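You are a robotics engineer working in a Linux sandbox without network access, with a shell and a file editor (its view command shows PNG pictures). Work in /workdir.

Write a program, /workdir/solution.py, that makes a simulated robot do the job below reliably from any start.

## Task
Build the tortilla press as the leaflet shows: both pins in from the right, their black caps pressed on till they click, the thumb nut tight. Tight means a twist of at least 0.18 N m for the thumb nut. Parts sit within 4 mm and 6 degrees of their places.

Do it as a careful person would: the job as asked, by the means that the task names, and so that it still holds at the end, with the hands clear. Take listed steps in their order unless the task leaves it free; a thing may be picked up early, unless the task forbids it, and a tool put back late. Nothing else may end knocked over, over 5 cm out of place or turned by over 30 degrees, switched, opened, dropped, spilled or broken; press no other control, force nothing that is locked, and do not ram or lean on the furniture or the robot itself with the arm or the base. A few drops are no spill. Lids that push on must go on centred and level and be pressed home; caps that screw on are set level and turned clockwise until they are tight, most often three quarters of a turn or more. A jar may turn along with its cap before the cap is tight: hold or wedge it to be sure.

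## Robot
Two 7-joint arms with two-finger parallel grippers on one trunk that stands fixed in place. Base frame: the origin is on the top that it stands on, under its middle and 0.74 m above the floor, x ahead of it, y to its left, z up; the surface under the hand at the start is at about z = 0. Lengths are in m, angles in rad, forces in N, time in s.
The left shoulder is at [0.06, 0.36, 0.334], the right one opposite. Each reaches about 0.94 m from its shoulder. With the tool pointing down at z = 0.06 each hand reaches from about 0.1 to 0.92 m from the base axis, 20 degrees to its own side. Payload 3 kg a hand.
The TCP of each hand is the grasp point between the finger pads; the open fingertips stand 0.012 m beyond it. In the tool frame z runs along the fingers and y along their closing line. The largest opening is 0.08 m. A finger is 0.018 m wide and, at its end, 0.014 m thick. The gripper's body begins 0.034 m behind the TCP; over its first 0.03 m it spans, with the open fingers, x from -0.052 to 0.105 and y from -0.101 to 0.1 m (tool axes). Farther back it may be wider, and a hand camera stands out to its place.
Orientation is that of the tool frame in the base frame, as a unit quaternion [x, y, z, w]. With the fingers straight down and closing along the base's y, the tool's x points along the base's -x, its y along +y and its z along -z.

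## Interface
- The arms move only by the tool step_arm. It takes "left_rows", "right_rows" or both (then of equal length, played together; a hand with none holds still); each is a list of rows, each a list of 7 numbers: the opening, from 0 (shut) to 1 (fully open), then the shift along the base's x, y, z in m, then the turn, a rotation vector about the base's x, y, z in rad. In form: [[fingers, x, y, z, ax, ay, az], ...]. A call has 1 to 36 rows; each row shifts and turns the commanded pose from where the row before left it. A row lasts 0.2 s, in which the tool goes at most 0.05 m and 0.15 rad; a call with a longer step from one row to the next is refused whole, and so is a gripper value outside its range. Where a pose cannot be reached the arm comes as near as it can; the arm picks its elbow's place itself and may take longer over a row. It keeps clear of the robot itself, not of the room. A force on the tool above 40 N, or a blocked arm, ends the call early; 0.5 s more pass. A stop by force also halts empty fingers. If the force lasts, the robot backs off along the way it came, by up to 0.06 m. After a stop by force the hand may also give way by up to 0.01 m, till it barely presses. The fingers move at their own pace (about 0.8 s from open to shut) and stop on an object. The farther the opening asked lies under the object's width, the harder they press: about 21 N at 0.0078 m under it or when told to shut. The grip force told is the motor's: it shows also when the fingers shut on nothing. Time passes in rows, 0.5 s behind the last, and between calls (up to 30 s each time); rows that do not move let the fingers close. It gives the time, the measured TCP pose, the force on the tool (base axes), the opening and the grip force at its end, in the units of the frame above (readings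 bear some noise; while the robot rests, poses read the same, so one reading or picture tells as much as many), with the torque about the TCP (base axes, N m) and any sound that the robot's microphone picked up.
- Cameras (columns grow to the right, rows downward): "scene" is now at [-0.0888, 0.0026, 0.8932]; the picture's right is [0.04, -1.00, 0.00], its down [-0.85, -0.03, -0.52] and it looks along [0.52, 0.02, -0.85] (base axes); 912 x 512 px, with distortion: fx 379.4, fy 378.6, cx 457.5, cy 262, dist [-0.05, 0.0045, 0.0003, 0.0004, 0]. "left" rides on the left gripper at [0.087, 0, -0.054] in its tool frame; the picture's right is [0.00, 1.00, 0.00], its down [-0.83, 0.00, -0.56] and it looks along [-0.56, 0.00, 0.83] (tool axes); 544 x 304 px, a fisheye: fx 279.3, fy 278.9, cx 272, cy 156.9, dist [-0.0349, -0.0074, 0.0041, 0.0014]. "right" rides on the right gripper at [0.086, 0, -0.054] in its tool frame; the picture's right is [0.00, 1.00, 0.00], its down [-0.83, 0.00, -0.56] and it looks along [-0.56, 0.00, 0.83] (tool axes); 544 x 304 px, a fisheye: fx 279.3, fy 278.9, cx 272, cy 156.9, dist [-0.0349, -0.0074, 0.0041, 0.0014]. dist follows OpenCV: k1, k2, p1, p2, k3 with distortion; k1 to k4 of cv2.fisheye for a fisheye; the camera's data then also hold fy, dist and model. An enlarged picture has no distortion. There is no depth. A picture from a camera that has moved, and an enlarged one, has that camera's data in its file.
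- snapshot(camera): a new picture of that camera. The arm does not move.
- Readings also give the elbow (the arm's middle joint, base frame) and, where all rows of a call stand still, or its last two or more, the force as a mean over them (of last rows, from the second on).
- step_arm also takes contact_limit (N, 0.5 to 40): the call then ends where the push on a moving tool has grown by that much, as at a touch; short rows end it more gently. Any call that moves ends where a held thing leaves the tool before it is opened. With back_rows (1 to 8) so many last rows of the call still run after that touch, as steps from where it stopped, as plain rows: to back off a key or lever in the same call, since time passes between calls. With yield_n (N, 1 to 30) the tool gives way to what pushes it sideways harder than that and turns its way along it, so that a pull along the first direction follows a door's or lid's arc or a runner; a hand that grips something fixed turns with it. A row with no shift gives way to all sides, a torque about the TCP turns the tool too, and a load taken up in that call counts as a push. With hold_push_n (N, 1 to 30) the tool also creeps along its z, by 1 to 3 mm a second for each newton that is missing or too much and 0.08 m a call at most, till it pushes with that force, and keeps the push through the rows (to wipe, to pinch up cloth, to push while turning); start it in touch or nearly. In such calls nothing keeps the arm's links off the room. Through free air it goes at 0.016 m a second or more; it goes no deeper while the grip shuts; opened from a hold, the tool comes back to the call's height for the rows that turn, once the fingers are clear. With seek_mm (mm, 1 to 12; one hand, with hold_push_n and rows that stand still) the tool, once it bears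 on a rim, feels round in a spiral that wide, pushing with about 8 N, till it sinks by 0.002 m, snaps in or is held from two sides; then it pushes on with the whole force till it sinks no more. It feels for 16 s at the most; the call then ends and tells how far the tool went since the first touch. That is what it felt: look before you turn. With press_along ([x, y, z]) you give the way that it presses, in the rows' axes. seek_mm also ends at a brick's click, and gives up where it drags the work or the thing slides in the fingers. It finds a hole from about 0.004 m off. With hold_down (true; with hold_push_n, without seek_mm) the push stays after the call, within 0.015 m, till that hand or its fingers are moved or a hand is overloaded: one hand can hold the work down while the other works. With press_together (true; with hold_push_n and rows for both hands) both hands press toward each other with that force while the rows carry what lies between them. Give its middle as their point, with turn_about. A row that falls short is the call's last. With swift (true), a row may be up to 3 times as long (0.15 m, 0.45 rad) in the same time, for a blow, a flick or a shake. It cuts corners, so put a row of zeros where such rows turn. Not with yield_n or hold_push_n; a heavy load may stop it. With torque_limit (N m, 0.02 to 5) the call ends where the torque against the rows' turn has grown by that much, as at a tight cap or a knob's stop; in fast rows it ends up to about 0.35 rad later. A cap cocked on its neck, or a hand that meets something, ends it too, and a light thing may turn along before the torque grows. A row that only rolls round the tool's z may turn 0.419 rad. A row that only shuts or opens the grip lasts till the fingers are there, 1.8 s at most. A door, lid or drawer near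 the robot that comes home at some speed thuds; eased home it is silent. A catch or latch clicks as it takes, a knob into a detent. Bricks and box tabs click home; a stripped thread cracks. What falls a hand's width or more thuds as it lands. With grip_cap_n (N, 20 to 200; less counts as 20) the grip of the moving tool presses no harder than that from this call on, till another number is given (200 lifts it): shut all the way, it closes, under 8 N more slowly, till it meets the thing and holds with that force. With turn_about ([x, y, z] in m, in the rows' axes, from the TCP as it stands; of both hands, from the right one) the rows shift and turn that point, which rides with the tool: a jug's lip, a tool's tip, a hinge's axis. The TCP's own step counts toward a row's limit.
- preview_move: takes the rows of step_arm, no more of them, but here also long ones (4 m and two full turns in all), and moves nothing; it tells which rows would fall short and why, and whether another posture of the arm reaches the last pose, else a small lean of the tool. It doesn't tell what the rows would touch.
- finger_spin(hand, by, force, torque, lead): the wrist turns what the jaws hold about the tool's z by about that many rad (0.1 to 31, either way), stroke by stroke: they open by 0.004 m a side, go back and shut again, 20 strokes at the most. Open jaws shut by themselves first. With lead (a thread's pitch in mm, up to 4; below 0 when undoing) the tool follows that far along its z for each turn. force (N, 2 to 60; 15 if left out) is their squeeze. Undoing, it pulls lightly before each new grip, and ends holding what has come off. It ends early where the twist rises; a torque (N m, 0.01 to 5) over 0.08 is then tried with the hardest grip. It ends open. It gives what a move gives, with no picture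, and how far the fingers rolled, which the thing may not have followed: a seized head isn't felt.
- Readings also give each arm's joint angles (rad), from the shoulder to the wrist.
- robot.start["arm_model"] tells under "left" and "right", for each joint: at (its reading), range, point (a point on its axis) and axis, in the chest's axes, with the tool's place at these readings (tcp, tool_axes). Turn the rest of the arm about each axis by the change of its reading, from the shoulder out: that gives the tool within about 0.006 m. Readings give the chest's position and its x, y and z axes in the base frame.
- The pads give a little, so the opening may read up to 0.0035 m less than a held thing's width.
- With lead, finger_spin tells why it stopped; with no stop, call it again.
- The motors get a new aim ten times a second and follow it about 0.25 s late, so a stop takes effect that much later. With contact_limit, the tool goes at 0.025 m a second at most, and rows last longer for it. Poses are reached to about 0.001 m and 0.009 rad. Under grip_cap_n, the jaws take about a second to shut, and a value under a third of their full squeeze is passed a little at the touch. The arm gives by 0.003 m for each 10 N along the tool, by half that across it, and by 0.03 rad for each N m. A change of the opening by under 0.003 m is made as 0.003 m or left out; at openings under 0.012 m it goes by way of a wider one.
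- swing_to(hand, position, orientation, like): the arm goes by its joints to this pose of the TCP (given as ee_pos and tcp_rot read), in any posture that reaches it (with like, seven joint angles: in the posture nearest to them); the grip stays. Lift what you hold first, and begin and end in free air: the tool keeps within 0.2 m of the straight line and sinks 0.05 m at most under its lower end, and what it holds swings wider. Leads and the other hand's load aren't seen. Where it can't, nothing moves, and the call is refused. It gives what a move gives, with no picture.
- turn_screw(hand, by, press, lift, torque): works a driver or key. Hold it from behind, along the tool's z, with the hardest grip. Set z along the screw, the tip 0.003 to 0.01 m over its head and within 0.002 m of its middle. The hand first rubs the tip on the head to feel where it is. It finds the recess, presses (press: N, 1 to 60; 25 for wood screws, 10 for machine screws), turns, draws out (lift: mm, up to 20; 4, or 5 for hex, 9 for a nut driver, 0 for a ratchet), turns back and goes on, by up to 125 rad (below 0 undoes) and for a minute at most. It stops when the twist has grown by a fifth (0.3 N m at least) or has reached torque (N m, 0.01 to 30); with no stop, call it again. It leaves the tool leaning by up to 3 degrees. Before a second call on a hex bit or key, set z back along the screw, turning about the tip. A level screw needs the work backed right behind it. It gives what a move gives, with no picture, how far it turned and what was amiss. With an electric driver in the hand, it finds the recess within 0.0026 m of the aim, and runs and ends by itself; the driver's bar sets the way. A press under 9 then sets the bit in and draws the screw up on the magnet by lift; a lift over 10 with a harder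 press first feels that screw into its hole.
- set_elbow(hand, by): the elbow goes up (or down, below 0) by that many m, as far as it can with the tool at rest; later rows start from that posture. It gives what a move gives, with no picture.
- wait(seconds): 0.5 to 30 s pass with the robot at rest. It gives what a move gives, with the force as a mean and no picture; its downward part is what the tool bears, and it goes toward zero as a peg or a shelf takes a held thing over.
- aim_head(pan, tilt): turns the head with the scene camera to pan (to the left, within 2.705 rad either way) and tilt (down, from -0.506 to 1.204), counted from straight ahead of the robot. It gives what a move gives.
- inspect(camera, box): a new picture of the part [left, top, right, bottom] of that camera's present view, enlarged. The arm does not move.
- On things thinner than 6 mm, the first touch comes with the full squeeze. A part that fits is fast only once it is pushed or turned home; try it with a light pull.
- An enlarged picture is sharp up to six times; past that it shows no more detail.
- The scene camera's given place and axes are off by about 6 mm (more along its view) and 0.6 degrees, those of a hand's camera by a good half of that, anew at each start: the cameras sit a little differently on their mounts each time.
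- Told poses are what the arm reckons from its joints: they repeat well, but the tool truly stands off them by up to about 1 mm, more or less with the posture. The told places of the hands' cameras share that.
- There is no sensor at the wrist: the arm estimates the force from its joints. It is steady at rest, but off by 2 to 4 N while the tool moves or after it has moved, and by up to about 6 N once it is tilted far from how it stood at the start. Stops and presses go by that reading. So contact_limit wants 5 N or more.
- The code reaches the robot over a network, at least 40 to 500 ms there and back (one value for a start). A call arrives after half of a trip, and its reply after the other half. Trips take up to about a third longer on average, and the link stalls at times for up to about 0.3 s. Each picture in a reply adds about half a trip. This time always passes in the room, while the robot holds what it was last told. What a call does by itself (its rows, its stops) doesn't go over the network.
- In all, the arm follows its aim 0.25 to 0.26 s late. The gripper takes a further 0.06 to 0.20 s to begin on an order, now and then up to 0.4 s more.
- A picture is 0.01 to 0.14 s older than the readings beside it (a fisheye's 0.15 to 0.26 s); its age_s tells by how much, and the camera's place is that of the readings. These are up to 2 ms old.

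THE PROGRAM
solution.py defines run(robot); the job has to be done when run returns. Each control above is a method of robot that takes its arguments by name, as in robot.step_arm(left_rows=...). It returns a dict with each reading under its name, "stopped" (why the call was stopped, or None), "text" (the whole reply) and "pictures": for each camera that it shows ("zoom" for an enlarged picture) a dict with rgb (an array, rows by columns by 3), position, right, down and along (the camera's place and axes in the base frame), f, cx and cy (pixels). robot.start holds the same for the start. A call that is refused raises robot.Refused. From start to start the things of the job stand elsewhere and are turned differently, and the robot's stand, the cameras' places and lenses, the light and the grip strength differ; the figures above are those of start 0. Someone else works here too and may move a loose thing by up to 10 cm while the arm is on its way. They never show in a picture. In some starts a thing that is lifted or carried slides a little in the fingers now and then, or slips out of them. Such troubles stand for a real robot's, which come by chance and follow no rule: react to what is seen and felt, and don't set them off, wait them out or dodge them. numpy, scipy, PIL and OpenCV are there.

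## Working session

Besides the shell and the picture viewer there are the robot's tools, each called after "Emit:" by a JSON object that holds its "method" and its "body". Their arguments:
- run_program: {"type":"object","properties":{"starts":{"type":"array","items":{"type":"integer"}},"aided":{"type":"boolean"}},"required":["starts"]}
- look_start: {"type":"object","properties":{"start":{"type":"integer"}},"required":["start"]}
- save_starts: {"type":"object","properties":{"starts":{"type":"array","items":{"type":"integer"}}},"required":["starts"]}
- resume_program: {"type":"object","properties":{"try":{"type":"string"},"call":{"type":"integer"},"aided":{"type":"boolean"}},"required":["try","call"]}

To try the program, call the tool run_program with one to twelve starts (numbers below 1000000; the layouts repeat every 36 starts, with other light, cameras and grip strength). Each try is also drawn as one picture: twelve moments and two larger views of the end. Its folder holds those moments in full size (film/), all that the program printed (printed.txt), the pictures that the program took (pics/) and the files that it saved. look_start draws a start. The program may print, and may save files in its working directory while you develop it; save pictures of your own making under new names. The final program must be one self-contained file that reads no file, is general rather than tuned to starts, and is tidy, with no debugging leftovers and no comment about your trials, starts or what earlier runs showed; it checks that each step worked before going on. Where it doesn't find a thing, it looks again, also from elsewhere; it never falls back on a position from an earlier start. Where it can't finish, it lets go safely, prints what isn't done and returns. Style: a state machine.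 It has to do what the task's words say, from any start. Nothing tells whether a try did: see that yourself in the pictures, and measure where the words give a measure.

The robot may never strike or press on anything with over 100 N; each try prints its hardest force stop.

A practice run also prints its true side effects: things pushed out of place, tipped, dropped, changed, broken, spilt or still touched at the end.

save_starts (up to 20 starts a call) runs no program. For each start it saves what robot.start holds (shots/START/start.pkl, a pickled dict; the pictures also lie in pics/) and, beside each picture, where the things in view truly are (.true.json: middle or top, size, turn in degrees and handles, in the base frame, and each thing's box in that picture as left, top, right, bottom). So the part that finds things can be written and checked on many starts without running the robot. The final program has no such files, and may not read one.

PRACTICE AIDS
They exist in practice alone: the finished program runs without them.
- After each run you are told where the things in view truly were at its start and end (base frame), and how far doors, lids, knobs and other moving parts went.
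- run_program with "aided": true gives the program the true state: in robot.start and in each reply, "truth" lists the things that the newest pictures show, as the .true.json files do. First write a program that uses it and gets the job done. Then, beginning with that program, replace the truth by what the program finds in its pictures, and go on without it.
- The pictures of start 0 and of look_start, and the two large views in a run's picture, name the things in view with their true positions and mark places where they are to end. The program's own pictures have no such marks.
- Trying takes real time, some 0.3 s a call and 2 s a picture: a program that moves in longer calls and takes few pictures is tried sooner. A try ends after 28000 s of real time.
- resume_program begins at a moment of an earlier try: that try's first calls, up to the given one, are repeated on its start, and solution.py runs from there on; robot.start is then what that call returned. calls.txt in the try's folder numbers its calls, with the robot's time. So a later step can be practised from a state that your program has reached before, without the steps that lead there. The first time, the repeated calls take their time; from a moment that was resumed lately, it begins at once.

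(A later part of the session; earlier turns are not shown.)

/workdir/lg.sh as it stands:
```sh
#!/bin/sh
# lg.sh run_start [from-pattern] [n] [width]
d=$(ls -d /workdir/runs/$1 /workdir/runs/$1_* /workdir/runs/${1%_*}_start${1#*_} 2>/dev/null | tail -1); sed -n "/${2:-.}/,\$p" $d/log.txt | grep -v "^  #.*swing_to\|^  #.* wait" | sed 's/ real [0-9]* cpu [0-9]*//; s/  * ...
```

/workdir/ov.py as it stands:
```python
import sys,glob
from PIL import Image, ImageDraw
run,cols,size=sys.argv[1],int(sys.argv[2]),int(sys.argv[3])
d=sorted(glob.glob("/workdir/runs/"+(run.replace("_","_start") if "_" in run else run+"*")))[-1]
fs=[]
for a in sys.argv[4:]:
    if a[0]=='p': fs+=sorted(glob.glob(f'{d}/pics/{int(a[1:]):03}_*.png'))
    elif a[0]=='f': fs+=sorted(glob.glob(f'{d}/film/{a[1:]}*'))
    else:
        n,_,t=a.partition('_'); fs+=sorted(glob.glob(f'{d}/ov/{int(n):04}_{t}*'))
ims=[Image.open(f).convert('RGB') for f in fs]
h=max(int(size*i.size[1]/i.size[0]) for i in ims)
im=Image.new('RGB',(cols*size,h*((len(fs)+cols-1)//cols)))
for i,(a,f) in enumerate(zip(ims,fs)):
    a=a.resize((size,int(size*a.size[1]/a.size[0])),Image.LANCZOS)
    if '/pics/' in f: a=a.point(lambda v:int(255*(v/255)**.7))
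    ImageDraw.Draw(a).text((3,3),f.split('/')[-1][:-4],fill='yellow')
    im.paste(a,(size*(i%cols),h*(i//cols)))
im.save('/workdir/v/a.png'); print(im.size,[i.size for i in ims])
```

```bash
cd /workdir; cat src/80_survey.py src/85_sight.py src/35_world.py
```

```text
# ---------------------------------------------------------------- surveying the table

def blocks(*bounds):
    """Boxes from their bounds in mm."""
    shape = Shape(1000)
    for xs, ys, zs in bounds:
        shape.box(xs, ys, zs)
    return shape.solids


ENVELOPE = blocks(((-400, 1300), (-900, 900), (-50, 0)), ((-400, 1300), (548, 700), (0, 1500)),
                  ((-400, 1300), (-900, -510), (0, 300)), ((-130, 50), (-50, 50), (0, 1000)))
UNSEEN_PARTS = blocks(((280, 900), (-500, 540), (0, 125)))
UNSEEN_STAND = blocks(((80, 380), (-260, 310), (0, 270)))
OVERVIEWS = [((0.5, 0.17), 0, 0.29), ((0.46, 0.13), -90 * DEG, 0.29)]


def patch(centre, half, heights=(0, 0.04)):
    """The corners of a level box."""
    return np.array([(centre[0] + a * half[0], centre[1] + b * half[1], z)
                     for a in (-1, 1) for b in (-1, 1) for z in heights])


def scene_views(cell, low=TABLE[0], high=TABLE[1]):
    """Park the arms, and take enlarged pictures of the scene camera that cover that part of the table."""
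    cell.park()
    counts = np.ceil(np.subtract(high, low) / (0.24, 0.35))
    size = np.subtract(high, low) / counts
    return [cell.look(cell.head, np.eye(4), patch(low + size * (i + 0.5, j + 0.5), size / 2 + 0.015), cell.head_stance)
            for i in range(int(counts[0])) for j in range(int(counts[1]))]


def standpoint():
    return Estimate(shift=0.5 * MM, rotation=0.03 * DEG)


def region(spot, reach):
    """The corners of the part of the table that lies within reach of the spot."""
    return np.clip([spot[:2] - reach, spot[:2] + reach], *TABLE)


def survey(cell):
    """Find the press base, calibrate the cameras on it, and find what stays put; gives the views taken."""
    world = cell.world
    world.room, world.things = Solids.join([ENVELOPE, UNSEEN_PARTS, UNSEEN_STAND]), []
    views = scene_views(cell)
    base = sight_base(views, (0.3, -0.25), (0.72, 0.25))
    if not base:
        raise Trouble('the press base is not to be seen')
    calibrate(views, [base], [2, 2, 1.5, 1], [(views[0], base.pose)])
    take_white(views, base)
    world.things.append(base)
    unseen = [UNSEEN_STAND] * len(Search(world, views, (0.1, -0.25), (0.45, 0.25)).find([LEAFLET], FAINT))
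    world.room = Solids.join([ENVELOPE, UNSEEN_PARTS, *unseen])
    tiles, sightings = [], []
    for arm in cell.arms:
        for (x, y), heading, range_ in OVERVIEWS:
            arm.stand_to_see(np.array([x, base.position[1] + y * arm.side, 0.13]), range_, heading * arm.side, 20 * DEG)
            stance = standpoint()
            view = arm.look(patch(base.position, (0.14, 0.1), [0.032]), stance)
            seen = sight_base([view], *region(base.position, 0.04))
            if seen:
                sightings.append((view, seen.pose))
            middles = [np.array([x, base.position[1] + y * arm.side, 0]) for x in (0.27, 0.46, 0.66) for y in (0.19, 0.39)]
            tiles += [arm.look(patch(middle, (0.115, 0.115)), stance) for middle in middles]
        arm.park()
    if len({id(view.mount) for view, _ in sightings}) < len(cell.arms):
        raise Trouble('a hand camera does not see the press base')
    views += [view for view, _ in sightings]
    calibrate(views, [base], [2, 2, 1.5, 1], sightings)
    take_white(views, base)
    views += tiles
    world.room = Solids.join([ENVELOPE, *unseen])
    for stand in world.all(LEAFLET):
        world.things.remove(stand)
        fits = [Search(world, views).settle(LEAFLET, stand.pose @ placed(x, 0, 0)) for x in range(-15, 16, 5)]
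        world.things.append(max(fits, key=lambda fitted: fitted.score))
    if Search(world, views).find([PIN_BOARD, POST_BOARD], FAINT):
        raise Trouble('the boards with the parts are not to be seen')
    calibrate(views, [thing for thing in world.things if thing.kind is not LEAFLET], [3, 2, 1.5, 1])
    return views


def blind_spot(world, views, low, high, visited):
    """The middle of the part of the table that the views show least well, away from the spots already visited."""
    xs, ys = (np.arange(a, b, 0.02) for a, b in zip(low, high))
    points = np.stack(np.meshgrid(xs, ys, [0.015]), -1).reshape(-1, 3)
    screen, sharpness = world.screen(), {}
    for _ in range(3):
        points[screen.distances(points).min(0) < 5 * MM, 2] += 0.025
    for view in views:
        shown = in_sight(view, points, screen) * np.minimum(view.f / np.linalg.norm(points - view.eye, axis=1) * MM, 3)
        sharpness[id(view.stance)] = np.maximum(sharpness.get(id(view.stance), 0), shown)
    lack = 0.6 ** sum(sharpness.values()) * (points[:, 2] < 0.08)
    for stand in world.all(LEAFLET):
        lack *= stand.solids.distances(points * (1, 1, 0.3)).min(0) > 0.016
    lack *= np.hypot(points[:, 0] - 0.06, np.abs(points[:, 1]) - 0.36) > 0.12
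    for spot in visited:
        lack[np.linalg.norm(points - spot, axis=1) < 0.09] *= 0.2
    nearness = np.exp(-((points[:, None] - points[None]) ** 2).sum(2) / 0.08 ** 2)
    return points[(nearness @ lack * (lack > 0)).argmax()]


def look_closely(cell, spot, half):
    """Two views of a patch of the table by a hand's camera, from different sides."""
    arm, views = cell.arms_for(spot)[0], []
    arm.other.park()
    for _ in range(2):
        arm.stand_to_see(spot, 0.16 + half, earlier=views)
        views.append(arm.look(patch(spot, (half, half), spot[2] + np.array([-0.02, 0.02])), standpoint()))
    return views


def find_near(world, kind, views, spot, reach):
    """Look for such a thing near a spot, lying flat or else leaning; tells whether it was found."""
    return any(not Search(world, views, *region(spot, reach), leaning=leaning).find([kind], least)
               for leaning, least in ((False, SURE), (True, SURE), (False, LIKELY)))


def hunt(cell, kinds, views, low=TABLE[0], high=TABLE[1], looks=20):
    """Search the views for these things. While some are missing, look closely at what might be one of them, or
    else at what the views show least well; gives the kinds that stay missing."""
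    world, search, visited = cell.world, Search(cell.world, views, low, high), []
    missing = search.find(kinds)
    if 0 < len(missing) < len(kinds):
        missing = search.find(missing)
    leads = search.leads
    for look in range(looks):
        if not missing:
            break
        lead = max((lead for lead in leads if lead.kind in missing), key=lambda lead: lead.score, default=None)
        if lead and lead.score > (FAINT if look % 2 else PLAIN):
            close = look_closely(cell, lead.position, lead.kind.radius + 0.03)
            if find_near(world, lead.kind, close, lead.position, 0.03):
                missing.remove(lead.kind)
            leads = [other for other in leads if distance(other.pose, lead.pose) > 0.02]
        else:
            visited.append(blind_spot(world, views, low, high, visited))
            close = look_closely(cell, visited[-1], 0.11)
            search = Search(world, close, *region(visited[-1], 0.11))
            missing = search.find(missing)
            leads = leads + search.leads
        views = views + close
    return missing


def seek(cell, thing):
    """Look afresh for a thing: where it was last known, round there, and all over the table."""
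    world, kind, spot = cell.world, thing.kind, thing.position
    world.things.remove(thing)
    views = look_closely(cell, spot, kind.radius + 0.05)
    if resight(world, thing, views) and thing.score - world.distrust(thing) > LIKELY:
        world.things.append(thing)
    elif not find_near(world, kind, views, spot, 0.05):
        views += scene_views(cell)
        if hunt(cell, [kind], views, *region(spot, 0.15), looks=5) and not find_near(world, kind, views, spot, 0.14):
            hunt(cell, [kind], views)


def seek_press(cell):
    """Make sure that the press stands where it's believed to, and else find it again."""
    world, base = cell.world, cell.world.base
    cell.park()
    if register(world, [], witness(cell)) < PLAIN:
        bare = World()
        low, high = region(base.position, 0.12)
        if Search(bare, scene_views(cell, low - 0.1, high + 0.1), low, high).find([BASE], FAINT):
            raise Trouble('the press is not to be seen')
        turns = [bare.base.pose, bare.base.pose @ HALF_TURNS[2]]
        base.move_to(max(turns, key=lambda pose: pose[:3, 0] @ base.pose[:3, 0]))


# ---------------------------------------------------------------- close looks

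def around(points, margin):
    return np.concatenate([points + margin * side * axis for side in (-1, 1) for axis in (X, Y, Z)])


def promise(thing, views, screen):
    """A quick and rough rating of a thing's pose."""
    found, expected = np.sum([edges_found(thing, view, screen, 2 * MM) for view in views], 0)
    return found / (expected + 5)


def confirm(thing, views, screen, reaches):
    """Fit a thing within what is believed of it; gives how well the views then bear it out."""
    fit([Match(view, thing) for view in views], [thing], screen, np.array(reaches) * MM)
    edges, colour, _ = support(thing, views, screen)
    thing.score = edges * min(1, 0.5 + colour)
    return thing.score


def resight(world, thing, views):
    """Bring a loose thing's pose up to date from close views; tells whether it's still about there."""
    kind, screen = thing.kind, world.solids(thing)
    guesses = [thing.pose] + [thing.pose @ alike for alike in kind.lookalikes if kind.radius < 0.04 or kind is LEVER]
    fits = []
    for guess, reaches in [(thing.pose, [1.5, 1, 0.7])] + [(guess, [5, 4, 3, 2, 1.5, 1]) for guess in guesses]:
        free = Thing(kind, guess).believe(0.6 * reaches[0] * MM, min(15 * DEG, 1.2 * reaches[0] * MM / kind.radius))
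        confirm(free, views, screen, reaches)
        rest = Thing(kind, world.at_rest(free, 3 * MM, thing))
        if rest.pose is not free.pose:
            rest.believe((3 * MM, 3 * MM, 0.2 * MM), (0.05 * DEG, 0.05 * DEG, 5 * DEG))
            rest.score = confirm(rest, views, screen, reaches[-4:]) + 0.05
        fits += [free, rest]
    best = max(fits, key=lambda fitted: fitted.score)
    if best.score > PLAIN:
        thing.pose, thing.score = kind.matched(best.pose, thing.pose), best.score
    return best.score > PLAIN


def contact(arm):
    """The points of a pad, in the tool's frame, that bear on the load."""
    pad = apply(arm.pose, PAD + Y * (arm.width / 2 - 1.5 * MM))
    return PAD[arm.load.thing.solids.distances(pad).min(0) < 0.5 * MM]


def girth(thing, view):
    """The length of a thing's outline in the view."""
    return cv2.arcLength(cv2.convexHull(np.clip(view.project(thing.corners), 0, view.size).astype(np.float32)), True)


def sight_load(arm, view):
    """Bring up to date how the load sits in the fingers; tells whether the view shows it there.
    It is taken to have stayed put, or else to have pitched and slid down, and only then to have slid otherwise."""
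    (thing, grasp, down), tool = arm.load, arm.pose
    screen, pivot = arm.cell.world.solids(thing), np.r_[contact(arm), [PAD_MIDDLE * Z]].mean(0)
    pitch = max(4 * MM / thing.kind.radius, 2.5 * DEG)
    pitches = np.arange(-int(35 * DEG / pitch), 35 * DEG / pitch) * pitch

    def fitted(guess, way, along, across):
        axes = tool[:3, :3] @ turn_onto(Z, way)
        guess.believe(np.array([across, 0.3, along]) * MM, np.array([0.4, 1.5 * along, 0.6]) * DEG, axes)
        confirm(guess, [view], screen, [3, 2, 1.5, 1, 0.7, 0.5][2 * (along < 1):])
        shrinkage = min(girth(guess, view) / girth(thing, view), 1) ** 0.5
        slid, turned = np.linalg.norm(step_between(guess.pose, thing.pose).reshape(2, 3), axis=1)
        return guess.score * shrinkage - min(15 * slid, 0.06) - 0.17 * turned - 0.02 * (along + across), guess

    def likeliest(shifts):
        slips = [Thing(thing.kind, tool @ frame(pivot, turn(Y * pitch)) @ frame(shift * MM - pivot) @ grasp)
                 for shift in shifts for pitch in pitches]
        slips.sort(key=lambda slip: promise(slip, [view], screen) * girth(slip, view) ** 0.5)
        return [Thing(thing.kind, thing.pose), *slips[-4:]]

    fits = [fitted(Thing(thing.kind, thing.pose), Z, 0.25, 0.25)]
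    if fits[0][1].score < 0.85:
        for way in np.unique(unit(np.array([down, -tool[2, :3]]) * (1, 0, 1)).round(1), axis=0):
            fits += [fitted(guess, unit(way), 2, 0.2) for guess in likeliest(np.arange(-6, 31, 3)[:, None] * way)]
    if max(guess.score for _, guess in fits) < LIKELY:
        fits += [fitted(guess, Z, 2, 2) for guess in likeliest(np.mgrid[-9:10:3, 0:1, -6:10:3].reshape(3, -1).T)]
    best = max(fits, key=lambda pair: pair[0])[1]
    if best.score > FAINT:
        thing.pose, thing.score = best.pose, best.score
        arm.hold(thing)
    return best.score > FAINT


def witness(cell):
    """A picture of the whole press by the scene camera."""
    corners = apply(cell.world.base.pose, patch((0, 0), (0.15, 0.13), (0, 0.14)))
    return cell.look(cell.head, np.eye(4), corners, Estimate(shift=0.6 * MM, rotation=LOCKED))


def register(world, views, head, arm=None):
    """Set the press, with all that is built into it, where a hand's views and the scene camera's show it;
    gives how well they do. The load of the arm, if one is given, is fitted along with it."""
    base = world.base
    base.move_to(BASE.resting(Z, base.position * (1, 1, 0), np.arctan2(*base.pose[1::-1, 0])))
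    base.believe(np.array([2, 2, 0.5]) * MM, np.array([0.05, 0.05, 0.6]) * DEG)
    matches = [Match(view, thing) for thing in world.press for view in (*views, head)]
    loads = [arm.load.thing] if arm else []
    for load in loads:
        load.believe(np.array([0.7, 0.2, 0.3]) * MM, np.array([0.2, 0.3, 0.3]) * DEG, arm.pose[:3, :3])
    fit(matches + [Match(view, load) for load in loads for view in (views[-1], head)], [base, head.stance, *loads],
        world.solids(*world.press, *loads), np.array([4, 3, 2, 1.5, 1, 0.7]) * MM)
    for load in loads:
        arm.hold(load)
    shares = np.array([edges_found(thing, view, world.solids(thing), 0.8 * MM) for view, thing in matches])
    return (shares[:, 0].sum() + 6) / (shares[:, 1].sum() + 10)


class Thing(Estimate):
    """Something on the table."""

    def __init__(self, kind, pose):
        super().__init__(pose, kind.shape)
        self.kind, self.fitted, self.score = kind, False, 0.0

    @property
    def corners(self):
        return apply(self.pose, self.kind.corners)


class World:
    """The room's fixed obstacles, the things on the table, and the places where a thing was looked for in vain."""

    def __init__(self):
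        self.room, self.things, self.misses = Solids(), [], []

    def solids(self, *ignored):
        return Solids.join([thing.solids for thing in self.things if thing not in ignored])

    def obstacles(self, *ignored):
        return Solids.join([self.room, self.solids(*ignored)])

    def screen(self):
        """What may hide a place from a camera."""
        return Solids.join([self.solids(), *(stand.solids.grown(6 * MM) for stand in self.all(LEAFLET))])

    def distrust(self, thing):
        return 0.12 * sum(np.linalg.norm(miss - thing.position) < 10 * MM for miss in self.misses)

    @property
    def base(self):
        return self.all(BASE)[0]

    @property
    def press(self):
        return [self.base, *self.base.riders]

    def all(self, kind):
        return [thing for thing in self.things if thing.kind is kind]

    def level_under(self, thing, *ignored):
        """The height of the level surface that is nearest under the thing."""
        corners = thing.corners
        bottom = corners[:, 2].min()
        foot = corners[corners[:, 2] < bottom + 2 * MM].mean(0)
        solids = self.solids(thing, *ignored)
        tops = solids.poses[:, 2, 3] + solids.halves[:, 2]
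        under = (np.abs(solids.local(foot[None])[:, 0, :2]) < solids.halves[:, :2]).all(1)
        return tops[under & (solids.poses[:, 2, 2] > 0.99) & (tops < bottom + 3 * MM)].max(initial=0)

    def seats(self, kind):
        return [board.pose @ seat for board in self.things for seat in board.kind.seats.get(kind, ())]

    def at_rest(self, thing, doubt, *ignored):
        """The thing's pose set level on its surface or in its seat, if it's within `doubt` of that."""
        kind, pose = thing.kind, thing.pose
        up = pose[2, :3]
        if kind.turned and abs(up[2]) < 0.5:
            face, bottom = unit(up * (1, 1, 0)), -np.hypot(*kind.corners[:, :2].T).max()
        else:
            face = np.round(up)
            bottom = (kind.corners @ face).min()
        seats = [seat[2, 3] for seat in self.seats(kind) if np.linalg.norm(seat[:3, 3] - thing.position) < 8 * MM]
        height = seats[0] if seats else self.level_under(thing, *ignored) - bottom
        if angle_between(face, up) < doubt / max(kind.radius, 20 * MM) and abs(pose[2, 3] - height) < doubt:
            return frame((*pose[:2, 3], height), turn_onto(pose[:3, :3] @ face, Z) @ pose[:3, :3])
        return pose
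```

```bash
cd /workdir; grep -n "^==\|PRINT" runs/034_start1/log.txt | sed 's/ real [0-9]* cpu [0-9]*//' | grep -n "cap of the long" | head -5; ./lg.sh 034_1 "choose .cap of the long" 90 200
```

```text
51:209:== #203 choose [cap of the long pin]
52:211:== #203 approach [cap of the long pin]
53:218:== #211 grasp [cap of the long pin]
54:223:== #215 carry [cap of the long pin]
55:226:== #218 brace [cap of the long pin]
== #203 choose [cap of the long pin]
 plan cap [676.1 -235.5 9. ] 1s right 1.6 g 0.6 (0, 1, 80, 0) pick 0.2/10 place 0.8/10 
== #203 approach [cap of the long pin]
 #206 t321 r 1r [0. 0. 0.] -> [419.7 -359.9 420. ] F[-0.7 -1.5 0.2] w33.4 
 resight cap True 0.88 d [-0.1 0.4 0.1] [-0. -0. -0.5] at [676. -235.1 9.1] [-1. 0.05 -0. ]
 #210 t328 r 5r [5.1 0.2 -29.5] -> [669.4 -234.8 47.7] F[-2. -1.9 1.3] w33.4 
 resight cap True 0.87 d [-0.2 0. 0.2] [-0.3 -6.1 -0.1] at [675.8 -235.1 9.3] [-0.99 0.06 -0.11]
== #211 grasp [cap of the long pin]
 #212 t330 r 5r [-4.3 0.3 -0.7] -> [664.6 -234.6 47.7] F[-1.1 -2.6 1. ] w33.4 
 #213 t333 r 4r [8.3 -0.5 -28.8] {'contact_limit': 8} -> [672.8 -235.2 18.6] F[-0.7 -1.7 0.3] w33.4 
 #214 t334 r 1r [0. 0. 0.] -> [672.8 -235.2 18.5] F[-0.9 -1.7 0.2] w17.1 G34 
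 #215 t336 r 5r [0. 0. 44.] -> [673.2 -235. 62.6] F[-0.7 -0.8 -0.9] w17.1 G34 
== #215 carry [cap of the long pin]
 load True 0.56 d [-0. 0.2 -0.1] [0. 0.1 0. ]
== #218 brace [cap of the long pin]
 #219 t344 l 1r [0. 0. 0.] -> [419.9 359.6 419.7] F[-1.7 -0.7 1.3] w0.0 G27 
 #222 t350 l 6r [0. 0. -40.] -> [582. 134.2 48.1] F[-0.3 1.5 0.4] w0.0 G27 
 #223 t351 l 3r [0. -4. 0.] -> [582.3 130.1 48.2] F[-0.8 1.5 0.6] w0.0 G26 
== #223 line_up [cap of the long pin]
 load True 0.73 d [-0. 0.1 -0.2] [-0. 0.1 -0.1]
 register 0.79 114/160 549/680 d [0.1 -0. 1.3] [-0. -0. -0.1] at [479.8 24.9 1. ] head [0.1 0.7 0.3]
 confirm long pin 0.65 0.76/0.81/0.1 0.54/0.78/0.1 off [-1. -0.2 0.2] [0.5 -0. 0.1]
 #226 t355 r 6r [1.2 -0.1 -40. ] -> [582.7 -84.9 51.7] F[1.7 -0.3 2.5] w17.1 G34 
 load True 0.75 d [-0.1 -0. -0.1] [-0. -0. -0.1]
 register 0.80 121/150 523/648 d [0.1 0.5 -0.2] [0. -0. -0.] at [479.9 25.3 0.8] head [0.1 1.2 0.3]
 confirm long pin 0.68 0.00/0.00/0.0 0.00/0.00/0.0 off [-0.7 -2.4 0.6] [-0. 0. -0.1]
 #229 t358 r 5r [0.1 0.4 0.9] -> [582.4 -85.1 52.6] F[1.8 0. 1.7] w17.1 G34 
== #229 insert [cap of the long pin]
 #230 t360 r 6r [0.1 17.5 0. ] {'contact_limit': 16.0} -> [584.2 -75.5 52.8] F[0. -1.8 2.2] w17.1 G34 STOP
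  5 (right hand): touch
 #231 t362 r 5r [0. -4. 0.] -> [584.4 -79.5 52.8] F[-0.3 -1.1 1.8] w17.1 G34 
 #232 t364 r 5r [0. 12. 0.] {'contact_limit': 16.0} -> [584.7 -71.6 52.5] F[0. -9.6 1.5] w17.1 G34 
PRINT Trouble: the cap of the long pin does not go in
== #232 recover [cap of the long pin]
 #233 t365 l 5r [0. 8. 40.] -> [583.1 144. 88. ] F[-1.3 -0.3 0.3] w0.0 G27 
PRINT Trouble: the left hand fell short: None
== #233 recover [cap of the long pin]
 #234 t366 r 2r [0. -17.5 0. ] -> [584. -84.9 52.5] F[1.3 -0.2 0.9] w17.1 G34 
 #235 t368 r 5r [-1.3 -0.3 39.1] -> [582.8 -85.1 91.8] F[-1.3 -1.4 -0.6] w17.1 G34 
== #235 carry [cap of the long pin]
 load True 0.77 d [0.1 0. 0. ] [-0. 0. -0.]
== #238 brace [cap of the long pin]
 #239 t372 l 1r [0. 0. 0.] -> [583.2 143.9 88. ] F[-1.3 -0.3 0.3] w0.0 G26 
 #242 t377 l 6r [0. 0. -40.] -> [584.2 134.8 58.1] F[-5.1 4.4 20.5] w0.0 G26 
PRINT Trouble: the left hand fell short: None
== #242 recover [cap of the long pin]
 #243 t378 l 5r [-2.3 -2.4 31.3] -> [579.6 130.2 80.4] F[-1.5 1.4 0. ] w0.0 G26 
PRINT Trouble: the left hand fell short: None
== #243 recover [cap of the long pin]
== #243 carry [cap of the long pin]
 load True 0.78 d [0. 0. 0.] [-0. 0.1 -0.1]
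== #246 brace [cap of the long pin]
 #247 t383 l 1r [0. 0. 0.] -> [579.6 130.2 80.4] F[-1.5 1.5 0.1] w0.0 G26 
 #250 t387 l 6r [0. 0. -40.] -> [585. 134.8 57.9] F[-2.9 6. 21.9] w0.0 G27 
PRINT Trouble: the left hand fell short: None
== #250 recover [cap of the long pin]
 #251 t389 l 5r [-3.1 -2.4 31.5] -> [579.1 130. 80.5] F[-2.1 2.1 0.4] w0.0 G26 
PRINT Trouble: the left hand fell short: None
== #251 end built 6
```

```bash
cd /workdir; ./lg.sh 034_8 "brace .cap of the long" 40 200; ls runs/034_start1/ov | grep "^02[12]"; ls runs/034_start8/ov | tail -22 | tr '\n' ' '; cat src/20_parts.py | sed -n 1,240p
```

```text
== #304 brace [cap of the long pin]
 #305 t556 l 1r [0. 0. 0.] -> [420. 360.4 420.3] F[-0.2 -1.5 -0.9] w0.0 G23 
 #308 t563 l 6r [0. 0. -40.] -> [580.7 130.3 48. ] F[0.7 -0.2 0.6] w0.0 G24 
 #309 t564 l 3r [0. -4. 0.] -> [581.2 126.9 48.1] F[1. 0.3 1. ] w0.0 G24 
== #309 line_up [cap of the long pin]
 load True 0.73 d [0.1 -0.1 0.1] [0. 0.1 -0.2]
 register 0.78 29/47 448/558 d [0.9 1.2 0.1] [-0. 0. 0.1] at [479.2 23. 0.4] head [0.3 1. 0.2]
 confirm long pin 0.41 0.00/0.00/0.0 0.00/0.00/0.0 off [-0.4 0. 0.1] [0. 0. 0.]
 #312 t568 r 6r [1.7 1.3 -39.8] -> [580. -84.7 52.3] F[1.2 3.7 -3.2] w17.0 G30 
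 load True 0.74 d [-0. 0. -0.] [0. -0.1 -0.2]
 register 0.77 51/76 425/528 d [0. -0. -0.] [-0. 0. 0.] at [479.2 23. 0.4] head [0.2 0.9 0.2]
 confirm long pin 0.63 0.97/0.20/0.1 0.00/0.00/0.0 off [-0.5 -3. 0.1] [-0. 0. 0.3]
 #315 t572 r 5r [0.6 0. -0.1] -> [580.8 -84.5 52.1] F[0.5 2.5 -2.8] w17.0 G30 
== #315 insert [cap of the long pin]
 #316 t574 r 6r [0.1 17.5 0. ] {'contact_limit': 16.0} -> [581.2 -75.1 52.8] F[-0.7 2.3 -1.5] w17.0 G30 STOP
  6 (right hand): touch
 #317 t576 r 5r [0. -4. 0.] -> [581.1 -79.7 52.4] F[1.1 2.3 -2.4] w17.0 G30 
 #318 t578 r 5r [0.1 12. 0. ] {'contact_limit': 16.0} -> [581.5 -71.5 52.7] F[-0.3 -3.8 -0.9] w17.0 G31 
PRINT Trouble: the cap of the long pin does not go in
== #318 recover [cap of the long pin]
 #319 t580 l 5r [0. 8. 40.] -> [581.6 140.2 87.9] F[-0.1 0.3 1.2] w0.0 G24 
PRINT Trouble: the left hand fell short: None
== #319 recover [cap of the long pin]
 #320 t581 r 2r [-0.2 -17.5 0. ] -> [581.6 -85.1 52.8] F[-1.3 3. -2.2] w17.0 G30 
 #321 t583 r 5r [-2.3 -1.3 39.9] -> [578.5 -86.1 92.3] F[1.3 4.4 -3.9] w17.0 G30 
== #321 carry [cap of the long pin]
 load True 0.76 d [0. -0.1 0. ] [-0. 0.1 0. ]
== #324 brace [cap of the long pin]
 #325 t588 l 1r [0. 0. 0.] -> [581.7 140.1 87.9] F[-0.1 0.3 1.2] w0.0 G24 
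 #328 t593 l 6r [0. 0. -40.] -> [584.1 131.5 58.2] F[-1.9 5.8 23.9] w0.0 G23 
PRINT Trouble: the left hand fell short: None
== #328 recover [cap of the long pin]
 #329 t594 l 5r [-2.9 -2.4 30.1] -> [577.9 127. 77.6] F[0.1 0.3 -0.1] w0.0 G23 
PRINT Trouble: the left hand fell short: None
== #329 end built 6
0211_see.jpg
0216_load.jpg
0224_load.jpg
0225_conf.jpg
0225_head.jpg
0225_reg.jpg
0227_load.jpg
0228_conf.jpg
0228_head.jpg
0228_reg.jpg
0275_conf.jpg 0275_head.jpg 0275_reg.jpg 0277_load.jpg 0278_conf.jpg 0278_head.jpg 0278_reg.jpg 0290_conf.jpg 0290_head.jpg 0290_reg.jpg 0296_see.jpg 0298_see.jpg 0302_load.jpg 0310_load.jpg 0311_conf.jpg 0311_head.jpg 0311_reg.jpg 0313_load.jpg 0314_conf.jpg 0314_head.jpg 0314_reg.jpg 0322_load.jpg 

# ---------------------------------------------------------------- the kit

HALF_TURNS = [spin(axis, np.pi) for axis in (X, Y, Z)]
STEEPEST = 36 * DEG


class Kind:
    """What is known of one sort of thing.

    `tone` is its colour against that of the press base, `rests` the own directions that may
    point up, `twins` the turns that leave it the same (a `turned` thing may also spin round its z),
    `lookalikes` those that nearly do, and `holds` the faces by which the fingers may take it."""

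    def __init__(self, name, shape, tone, rests=(Z,), turned=False, twins=(), lookalikes=(), holds=(),
                 step=None):
        self.name, self.shape, self.tone, self.rests, self.turned = name, shape, tone, rests, turned
        self.twins, self.lookalikes, self.holds = [np.eye(4), *twins], lookalikes, holds
        self.seats = {}
        self.corners = np.concatenate(shape.hulls)
        self.radius = np.linalg.norm(self.corners, axis=1).max()
        self.step = step or np.clip(0.055 * self.radius + 2 * MM, 2.5 * MM, 10 * MM)

    def resting(self, up, position, yaw):
        """The pose in which the thing rests on a level surface at that position."""
        rotation = turn(Z * yaw) @ turn_onto(up, Z)
        return frame(position - Z * (self.corners @ up).min(), rotation)

    @cached_property
    def leans(self):
        """Own directions that may point up while the thing leans on something."""
        rests = np.array([twin[:3, :3] @ up for twin in [np.eye(4), *self.lookalikes] for up in self.rests])
        ups = np.array([turn(Z * roll * DEG) @ turn(Y * pitch * DEG) @ Z
                        for pitch in range(0, 181, 2) for roll in range(0, 1 if self.turned else 360, 3)])
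        slopes = np.arccos(np.clip(ups @ rests.T, -1, 1)).min(1)
        chosen = list(self.rests)
        for up in ups[np.argsort(slopes, kind='stable')[:(slopes < STEEPEST).sum()]]:
            alike = np.concatenate([np.array(chosen) @ twin[:3, :3] for twin in self.twins])
            if np.abs((alike - up) @ self.corners.T).max(1).min() > 2 * self.step:
                chosen.append(up)
        return chosen[len(self.rests):]

    @cached_property
    def symmetries(self):
        spins = [spin(Z, angle * DEG) for angle in range(0, 360 if self.turned else 1, 15)]
        return np.array([twin @ each for twin in self.twins for each in spins])

    def levelled(self, pose):
        """The same pose, but with the y of a turned thing level."""
        across = np.cross(Z, pose[:3, 2])
        if not self.turned or np.linalg.norm(across) < 1e-3:
            return pose
        return frame(pose[:3, 3], np.array([np.cross(unit(across), pose[:3, 2]), unit(across), pose[:3, 2]]).T)

    def matched(self, pose, near):
        """Of the poses in which the thing is the same as in this one, that which is nearest to another."""
        options = [pose @ twin for twin in self.twins]
        if self.turned:
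            options = [frame(o[:3, 3], turn_onto(near[:3, 2], o[:3, 2]) @ near[:3, :3]) for o in options]
        return min(options, key=lambda option: np.linalg.norm(step_between(option, near)[3:]))

    def misfit(self, pose, wanted):
        """How far such a thing is from where it is wanted: distance and angle."""
        step = step_between(pose, self.matched(wanted, pose))
        return np.linalg.norm(step[:3]), np.linalg.norm(step[3:])


class Hold:
    """A pair of faces, `width` apart along the axis, with their middle and half size.
    The pads are best set at `aim`, and may be as far as `slide` from it. Given in mm.
    A `spare` hold is for when the others cannot be got at."""

    def __init__(self, axis, width, middle, half, aim=None, slide=0 * Z, spare=False):
        self.axis, self.width, self.slide, self.spare = axis, width * MM, slide * MM, spare
        self.middle, self.half = np.array(middle) * MM, np.maximum(half, 0.6) * MM
        self.aim = self.middle if aim is None else np.array(aim) * MM

    def covers(self, points):
        return (np.abs(points - self.middle) <= self.half).all(1)


def base_shape():
    shape = Shape(4).box((-125, 125), (-85, 85), (0, 32))
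    shape.spacing = 1
    for side in (-1, 1):
        shape.square_hole(np.array([102.3, 68 * side, 32]), 17).square_hole(np.array([-98, 23.5 * side, 32]), 17)
    return shape


def post_board_shape():
    shape = Shape(6).box((-165, 165), (-130, 130), (0, 6)).box((60, 100), (-115, 115), (6, 26))
    return shape.square_hole(np.array([80, -90, 26]), 18.8).square_hole(np.array([80, -30, 26]), 18.8)


def pin_board_shape():
    shape = Shape(6).box((-165, 165), (-140, 140), (0, 6)).box((-135, -105), (-115, -25), (6, 18))
    for x, y in ((130, 70), (130, -60), (75, 0), (75, -60)):
        shape.box((x - 8, x + 8), (y - 3, y + 3), (6, 18), drawn=False)
        for side in (-1, 1):
            shape.box((x + 4.6 * side, x + 8 * side), (y - 3, y + 3), (18, 23), drawn=False)
    return shape.hole(np.array([-120, -45, 18]), Z, 11).hole(np.array([-120, -95, 18]), Z, 11)


def leaflet_shape():
    shape = Shape(10).box((-191, 0), (-210.5, 210.5), (0, 2))
    shape.include(Shape(10).box((-3, 0), (-210.5, 210.5), (0, 296)), (-2, 0, 5), turn(-30 * DEG * Y))
    for side in (-1, 1):
        shape.box((-185, -70), (136 * side, 144 * side), (2, 110), drawn=False)
        shape.box((-170, -120), (136 * side, 144 * side), (110, 200), drawn=False)
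    return shape


def post_shape(depth, height, hole_height):
    shape = Shape(1.6).box((-13, 13), (-depth / 2, depth / 2), (-height / 2, height / 2))
    shape.box((-8, 8), (-8, 8), (-height / 2 - 18, -height / 2))
    for side in (-1, 1):
        shape.hole(np.array([0, side * depth / 2, hole_height - height / 2]), Y * side, 8.9)
    return shape


def tenon_holds(height):
    return [Hold(axis, 16, (0, 0, -height / 2 - 9), (8, 8, 9) * (1 - axis), (0, 0, -height / 2 - 14), 3 * Z, True)
            for axis in (X, Y)]


def plate_shape():
    shape = Shape(3).box((-90, 63.4), (-75, 75), (-10, 10)).box((63.4, 90), (-55, 55), (-10, 10))
    shape.box((-31.3, -1.3), (-70, 70), (10, 32))
    for side in (-1, 1):
        shape.hole(np.array([-16.3, 38 * side, 32]), Z, 10.6).hole(np.array([78, 55 * side, 0]), Y * side, 8.9)
    return shape


def pin_shape(length):
    tip, head = -length / 2, length / 2 - 12
    return Shape(1.6).lathe([(2, tip - 0.7), (4, tip + 2.3), (4, head), (9, head), (9, head + 11), (8, head + 12)])


def block_shape():
    shape = Shape(2).box((-14, 14), (-55, 55), (-7, 7))
    for side, face in itertools.product((-1, 1), repeat=2):
        shape.hole(np.array([0, 38 * side, 7 * face]), Z * face, 11)
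    return shape


def lever_shape():
    shape = Shape(4).box((-116.8, 116.8), (-11, 11), (-11, 11))
    shape.spacing = 1.5
    shape.lathe([(3.8, 11), (3.8, 51.3), (2.8, 52.3)], (102.7, 0))
    return shape.hole(np.array([-104.1, 11, 0]), Y, 8.9).hole(np.array([-104.1, -11, 0]), -Y, 8.9)


def tube_shape(profile, bore):
    """A tube whose ends are alike; the profile is that of its upper end."""
    shape = Shape(1.3).lathe([(radius, -height) for radius, height in profile[::-1]] + profile)
    return shape.hole(Z * profile[-1][1], Z, bore).hole(-Z * profile[-1][1], -Z, bore)


LIGHT_WOOD, DARK_WOOD, RED_WOOD = (0, 0, -0.1), (0.11, 0.07, -0.78), (0.24, 0, -0.6)
GREY, PAPER, STEEL = (-0.21, 0.3, -0.28), (-0.15, 0.24, -0.05), (-0.16, 0.26, -0.2)
BLACK, RED, BRASS = (-0.17, 0.31, -0.93), (0.75, 0.2, -0.7), (0.09, -0.65, -0.59)
CENTRE = (0, 0, 0)
QUARTER_TURN = [spin(Z, np.pi / 2)]
BASE = Kind('base', base_shape(), None, step=4 * MM)
POST_BOARD = Kind('post board', post_board_shape(), GREY, lookalikes=HALF_TURNS[2:])
PIN_BOARD = Kind('pin board', pin_board_shape(), GREY, lookalikes=HALF_TURNS[2:])
LEAFLET = Kind('leaflet', leaflet_shape(), PAPER, step=6 * MM)
TALL_POST = Kind('tall post', post_shape(22, 82, 68), DARK_WOOD, (Z, X, Y), False, HALF_TURNS[2:], QUARTER_TURN,
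                 [Hold(X, 26, CENTRE, (0, 11, 41), (0, 0, 24), 12 * Z),
                  Hold(Y, 22, CENTRE, (13, 0, 41), (0, 0, 24), 12 * Z),
                  Hold(X, 26, CENTRE, (0, 11, 41), (0, 0, -15), 18 * Z, True),
                  Hold(Y, 22, CENTRE, (13, 0, 41), (0, 0, -15), 18 * Z, True), *tenon_holds(82)])
SHORT_POST = Kind('short post', post_shape(24, 28, 10), DARK_WOOD, (Z, X, Y, -Z), False, HALF_TURNS[2:], QUARTER_TURN,
                  [Hold(X, 26, CENTRE, (0, 12, 14), slide=5 * Z), Hold(Y, 24, CENTRE, (13, 0, 14), slide=5 * Z),
                   Hold(Z, 46, (0, 0, -9), (7, 7, 0)), *tenon_holds(28)])
PLATE = Kind('plate', plate_shape(), RED_WOOD, step=6 * MM,
             holds=[Hold(X, 30, (-16.3, 0, 21), (0, 70, 11), (-16.3, 0, 26)),
                    Hold(X, 30, (-16.3, 0, 21), (0, 70, 11), (-16.3, 0, 23), 36 * Y, True)])
LONG_PIN = Kind('long pin', pin_shape(186), STEEL, (X,), True, (), HALF_TURNS[:1],
                [Hold(Y, 8, CENTRE, (0, 0, 80), (0, 0, 15), 24 * Z), Hold(Y, 8, CENTRE, (0, 0, 90), slide=68 * Z, spare=True)])
SHORT_PIN = Kind('short pin', pin_shape(96), STEEL, (X,), True, (), HALF_TURNS[:1],
                 [Hold(Y, 8, CENTRE, (0, 0, 35), (0, 0, 12), 10 * Z),
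                  Hold(Y, 8, CENTRE, (0, 0, 45), (0, 0, -22), 20 * Z, True), Hold(Y, 18, (0, 0, 42), (0, 0, 5), spare=True)])
CAP = Kind('cap', Shape(1).lathe([(8, -9), (9, -8), (9, 7), (7, 9)]).hole(-9 * Z, -Z, 10), BLACK,
           (Z, X, -Z), True, (), HALF_TURNS[:1], [Hold(Y, 18, CENTRE, (0, 0, 7), slide=3 * Z), Hold(Z, 18, CENTRE, (5, 5, 0))])
DOWEL = Kind('dowel', Shape(1).lathe([(3.8, -18), (5, -16.5), (5, 16.5), (3.8, 18)]), LIGHT_WOOD, (Z, X), True,
             HALF_TURNS[:1], (), [Hold(Y, 10, CENTRE, (0, 0, 16.5), (0, 0, 9), 4 * Z), Hold(Z, 36, CENTRE, (3, 3, 0))])
BLOCK = Kind('block', block_shape(), DARK_WOOD, (Z, X), False, HALF_TURNS, (),
             [Hold(X, 28, CENTRE, (0, 55, 7), slide=48 * Y), Hold(Z, 14, CENTRE, (14, 55, 0), slide=48 * Y, spare=True)])
LEVER = Kind('lever', lever_shape(), LIGHT_WOOD, (Z,), False, (),
             [end @ spin(X, roll * np.pi / 2) for end in (np.eye(4), HALF_TURNS[2]) for roll in (0, 1, -1)][1:],
             [Hold(Y, 22, CENTRE, (116, 0, 11), (10, 0, 0), 60 * X),
              Hold(Z, 22, CENTRE, (90, 11, 0), (10, 0, 0), 60 * X, True)], 6 * MM)
GRIP = Kind('red grip', tube_shape([(13, 14), (12, 15)], 9.3), RED, (Z, X), True, HALF_TURNS[:1], (),
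            [Hold(Y, 26, CENTRE, (0, 0, 15), (0, 0, 2), 7 * Z), Hold(Z, 30, CENTRE, (9, 9, 0))])
NUT = Kind('thumb nut', tube_shape([(13.8, 6)], 8.7), BRASS, (Z, X), True, HALF_TURNS[:1], (),
           [Hold(Y, 27.6, CENTRE, (3, 0, 6)), Hold(Z, 12, CENTRE, (12, 12, 0), spare=True)])


def placed(x, y, z, rotation=None):
    return frame(np.array([x, y, z]) * MM, rotation)


HEAD_LEFT = turn(-np.pi / 2 * X)
POST_BOARD.seats = {kind: [placed(80, y, z) for y in (90, 30, -30, -90)] for kind, z in ((TALL_POST, 67), (SHORT_POST, 40))}
PIN_BOARD.seats = {LONG_PIN: [placed(130, 4, 22, HEAD_LEFT)], SHORT_PIN: [placed(75, -28, 22, HEAD_LEFT)],
                   DOWEL: [placed(-120, y, 24) for y in (-45, -95)]}

Step = namedtuple('Step', 'name kind seat way run short anchor')


def step(name, kind, seat, way, run, short=0, anchor=None):
    """One part of the leaflet: its seat on the base, and the way and length (mm) of its going in.
    The fingers let go of it `short` of its seat. `anchor` names the part that it goes into or onto."""
    return Step(name, kind, seat, way, run * MM, short * MM, anchor)


STEPS = [
    step('left tall post', TALL_POST, placed(-98, 23.5, 73), -Z, 18),
    step('right tall post', TALL_POST, placed(-98, -23.5, 73), -Z, 18),
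    step('left short post', SHORT_POST, placed(102.3, 68, 46), -Z, 18),
    step('right short post', SHORT_POST, placed(102.3, -68, 46), -Z, 18),
    step('plate', PLATE, placed(24.3, 0, 42), -Z, 28, 3.5),
    step('long pin', LONG_PIN, placed(102.3, -1, 42, HEAD_LEFT), -Y, 174, 90, 'left short post'),
    step('cap of the long pin', CAP, placed(102.3, -91, 42, HEAD_LEFT.T), Y, 13, 0, 'long pin'),
    step('left dowel', DOWEL, placed(8, 38, 74), -Z, 18, 0, 'plate'),
    step('right dowel', DOWEL, placed(8, -38, 74), -Z, 18, 0, 'plate'),
    step('pressure block', BLOCK, placed(8, 0, 81), -Z, 18, 0, 'plate'),
    step('lever', LEVER, placed(6.1, 0, 99), -Z, 26),
    step('short pin', SHORT_PIN, placed(-98, -1.5, 99.5, HEAD_LEFT), -Y, 84, 37, 'left tall post'),
    step('cap of the short pin', CAP, placed(-98, -46.5, 99.5, HEAD_LEFT.T), Y, 13, 0, 'short pin'),
    step('red grip', GRIP, placed(108.8, 0, 125), -Z, 41, 0, 'lever'),
    step('thumb nut', NUT, placed(108.8, 0, 146), -Z, 11, 10, 'red grip'),
]
STEPS_BY_NAME = {step.name: step for step in STEPS}
```

```bash
cd /workdir; python3 ov.py 034_1 2 760 225_conf 228_conf 227_load 228_head
```

```text
(1520, 1520) [(544, 544), (544, 544), (544, 544), (912, 514)]
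```

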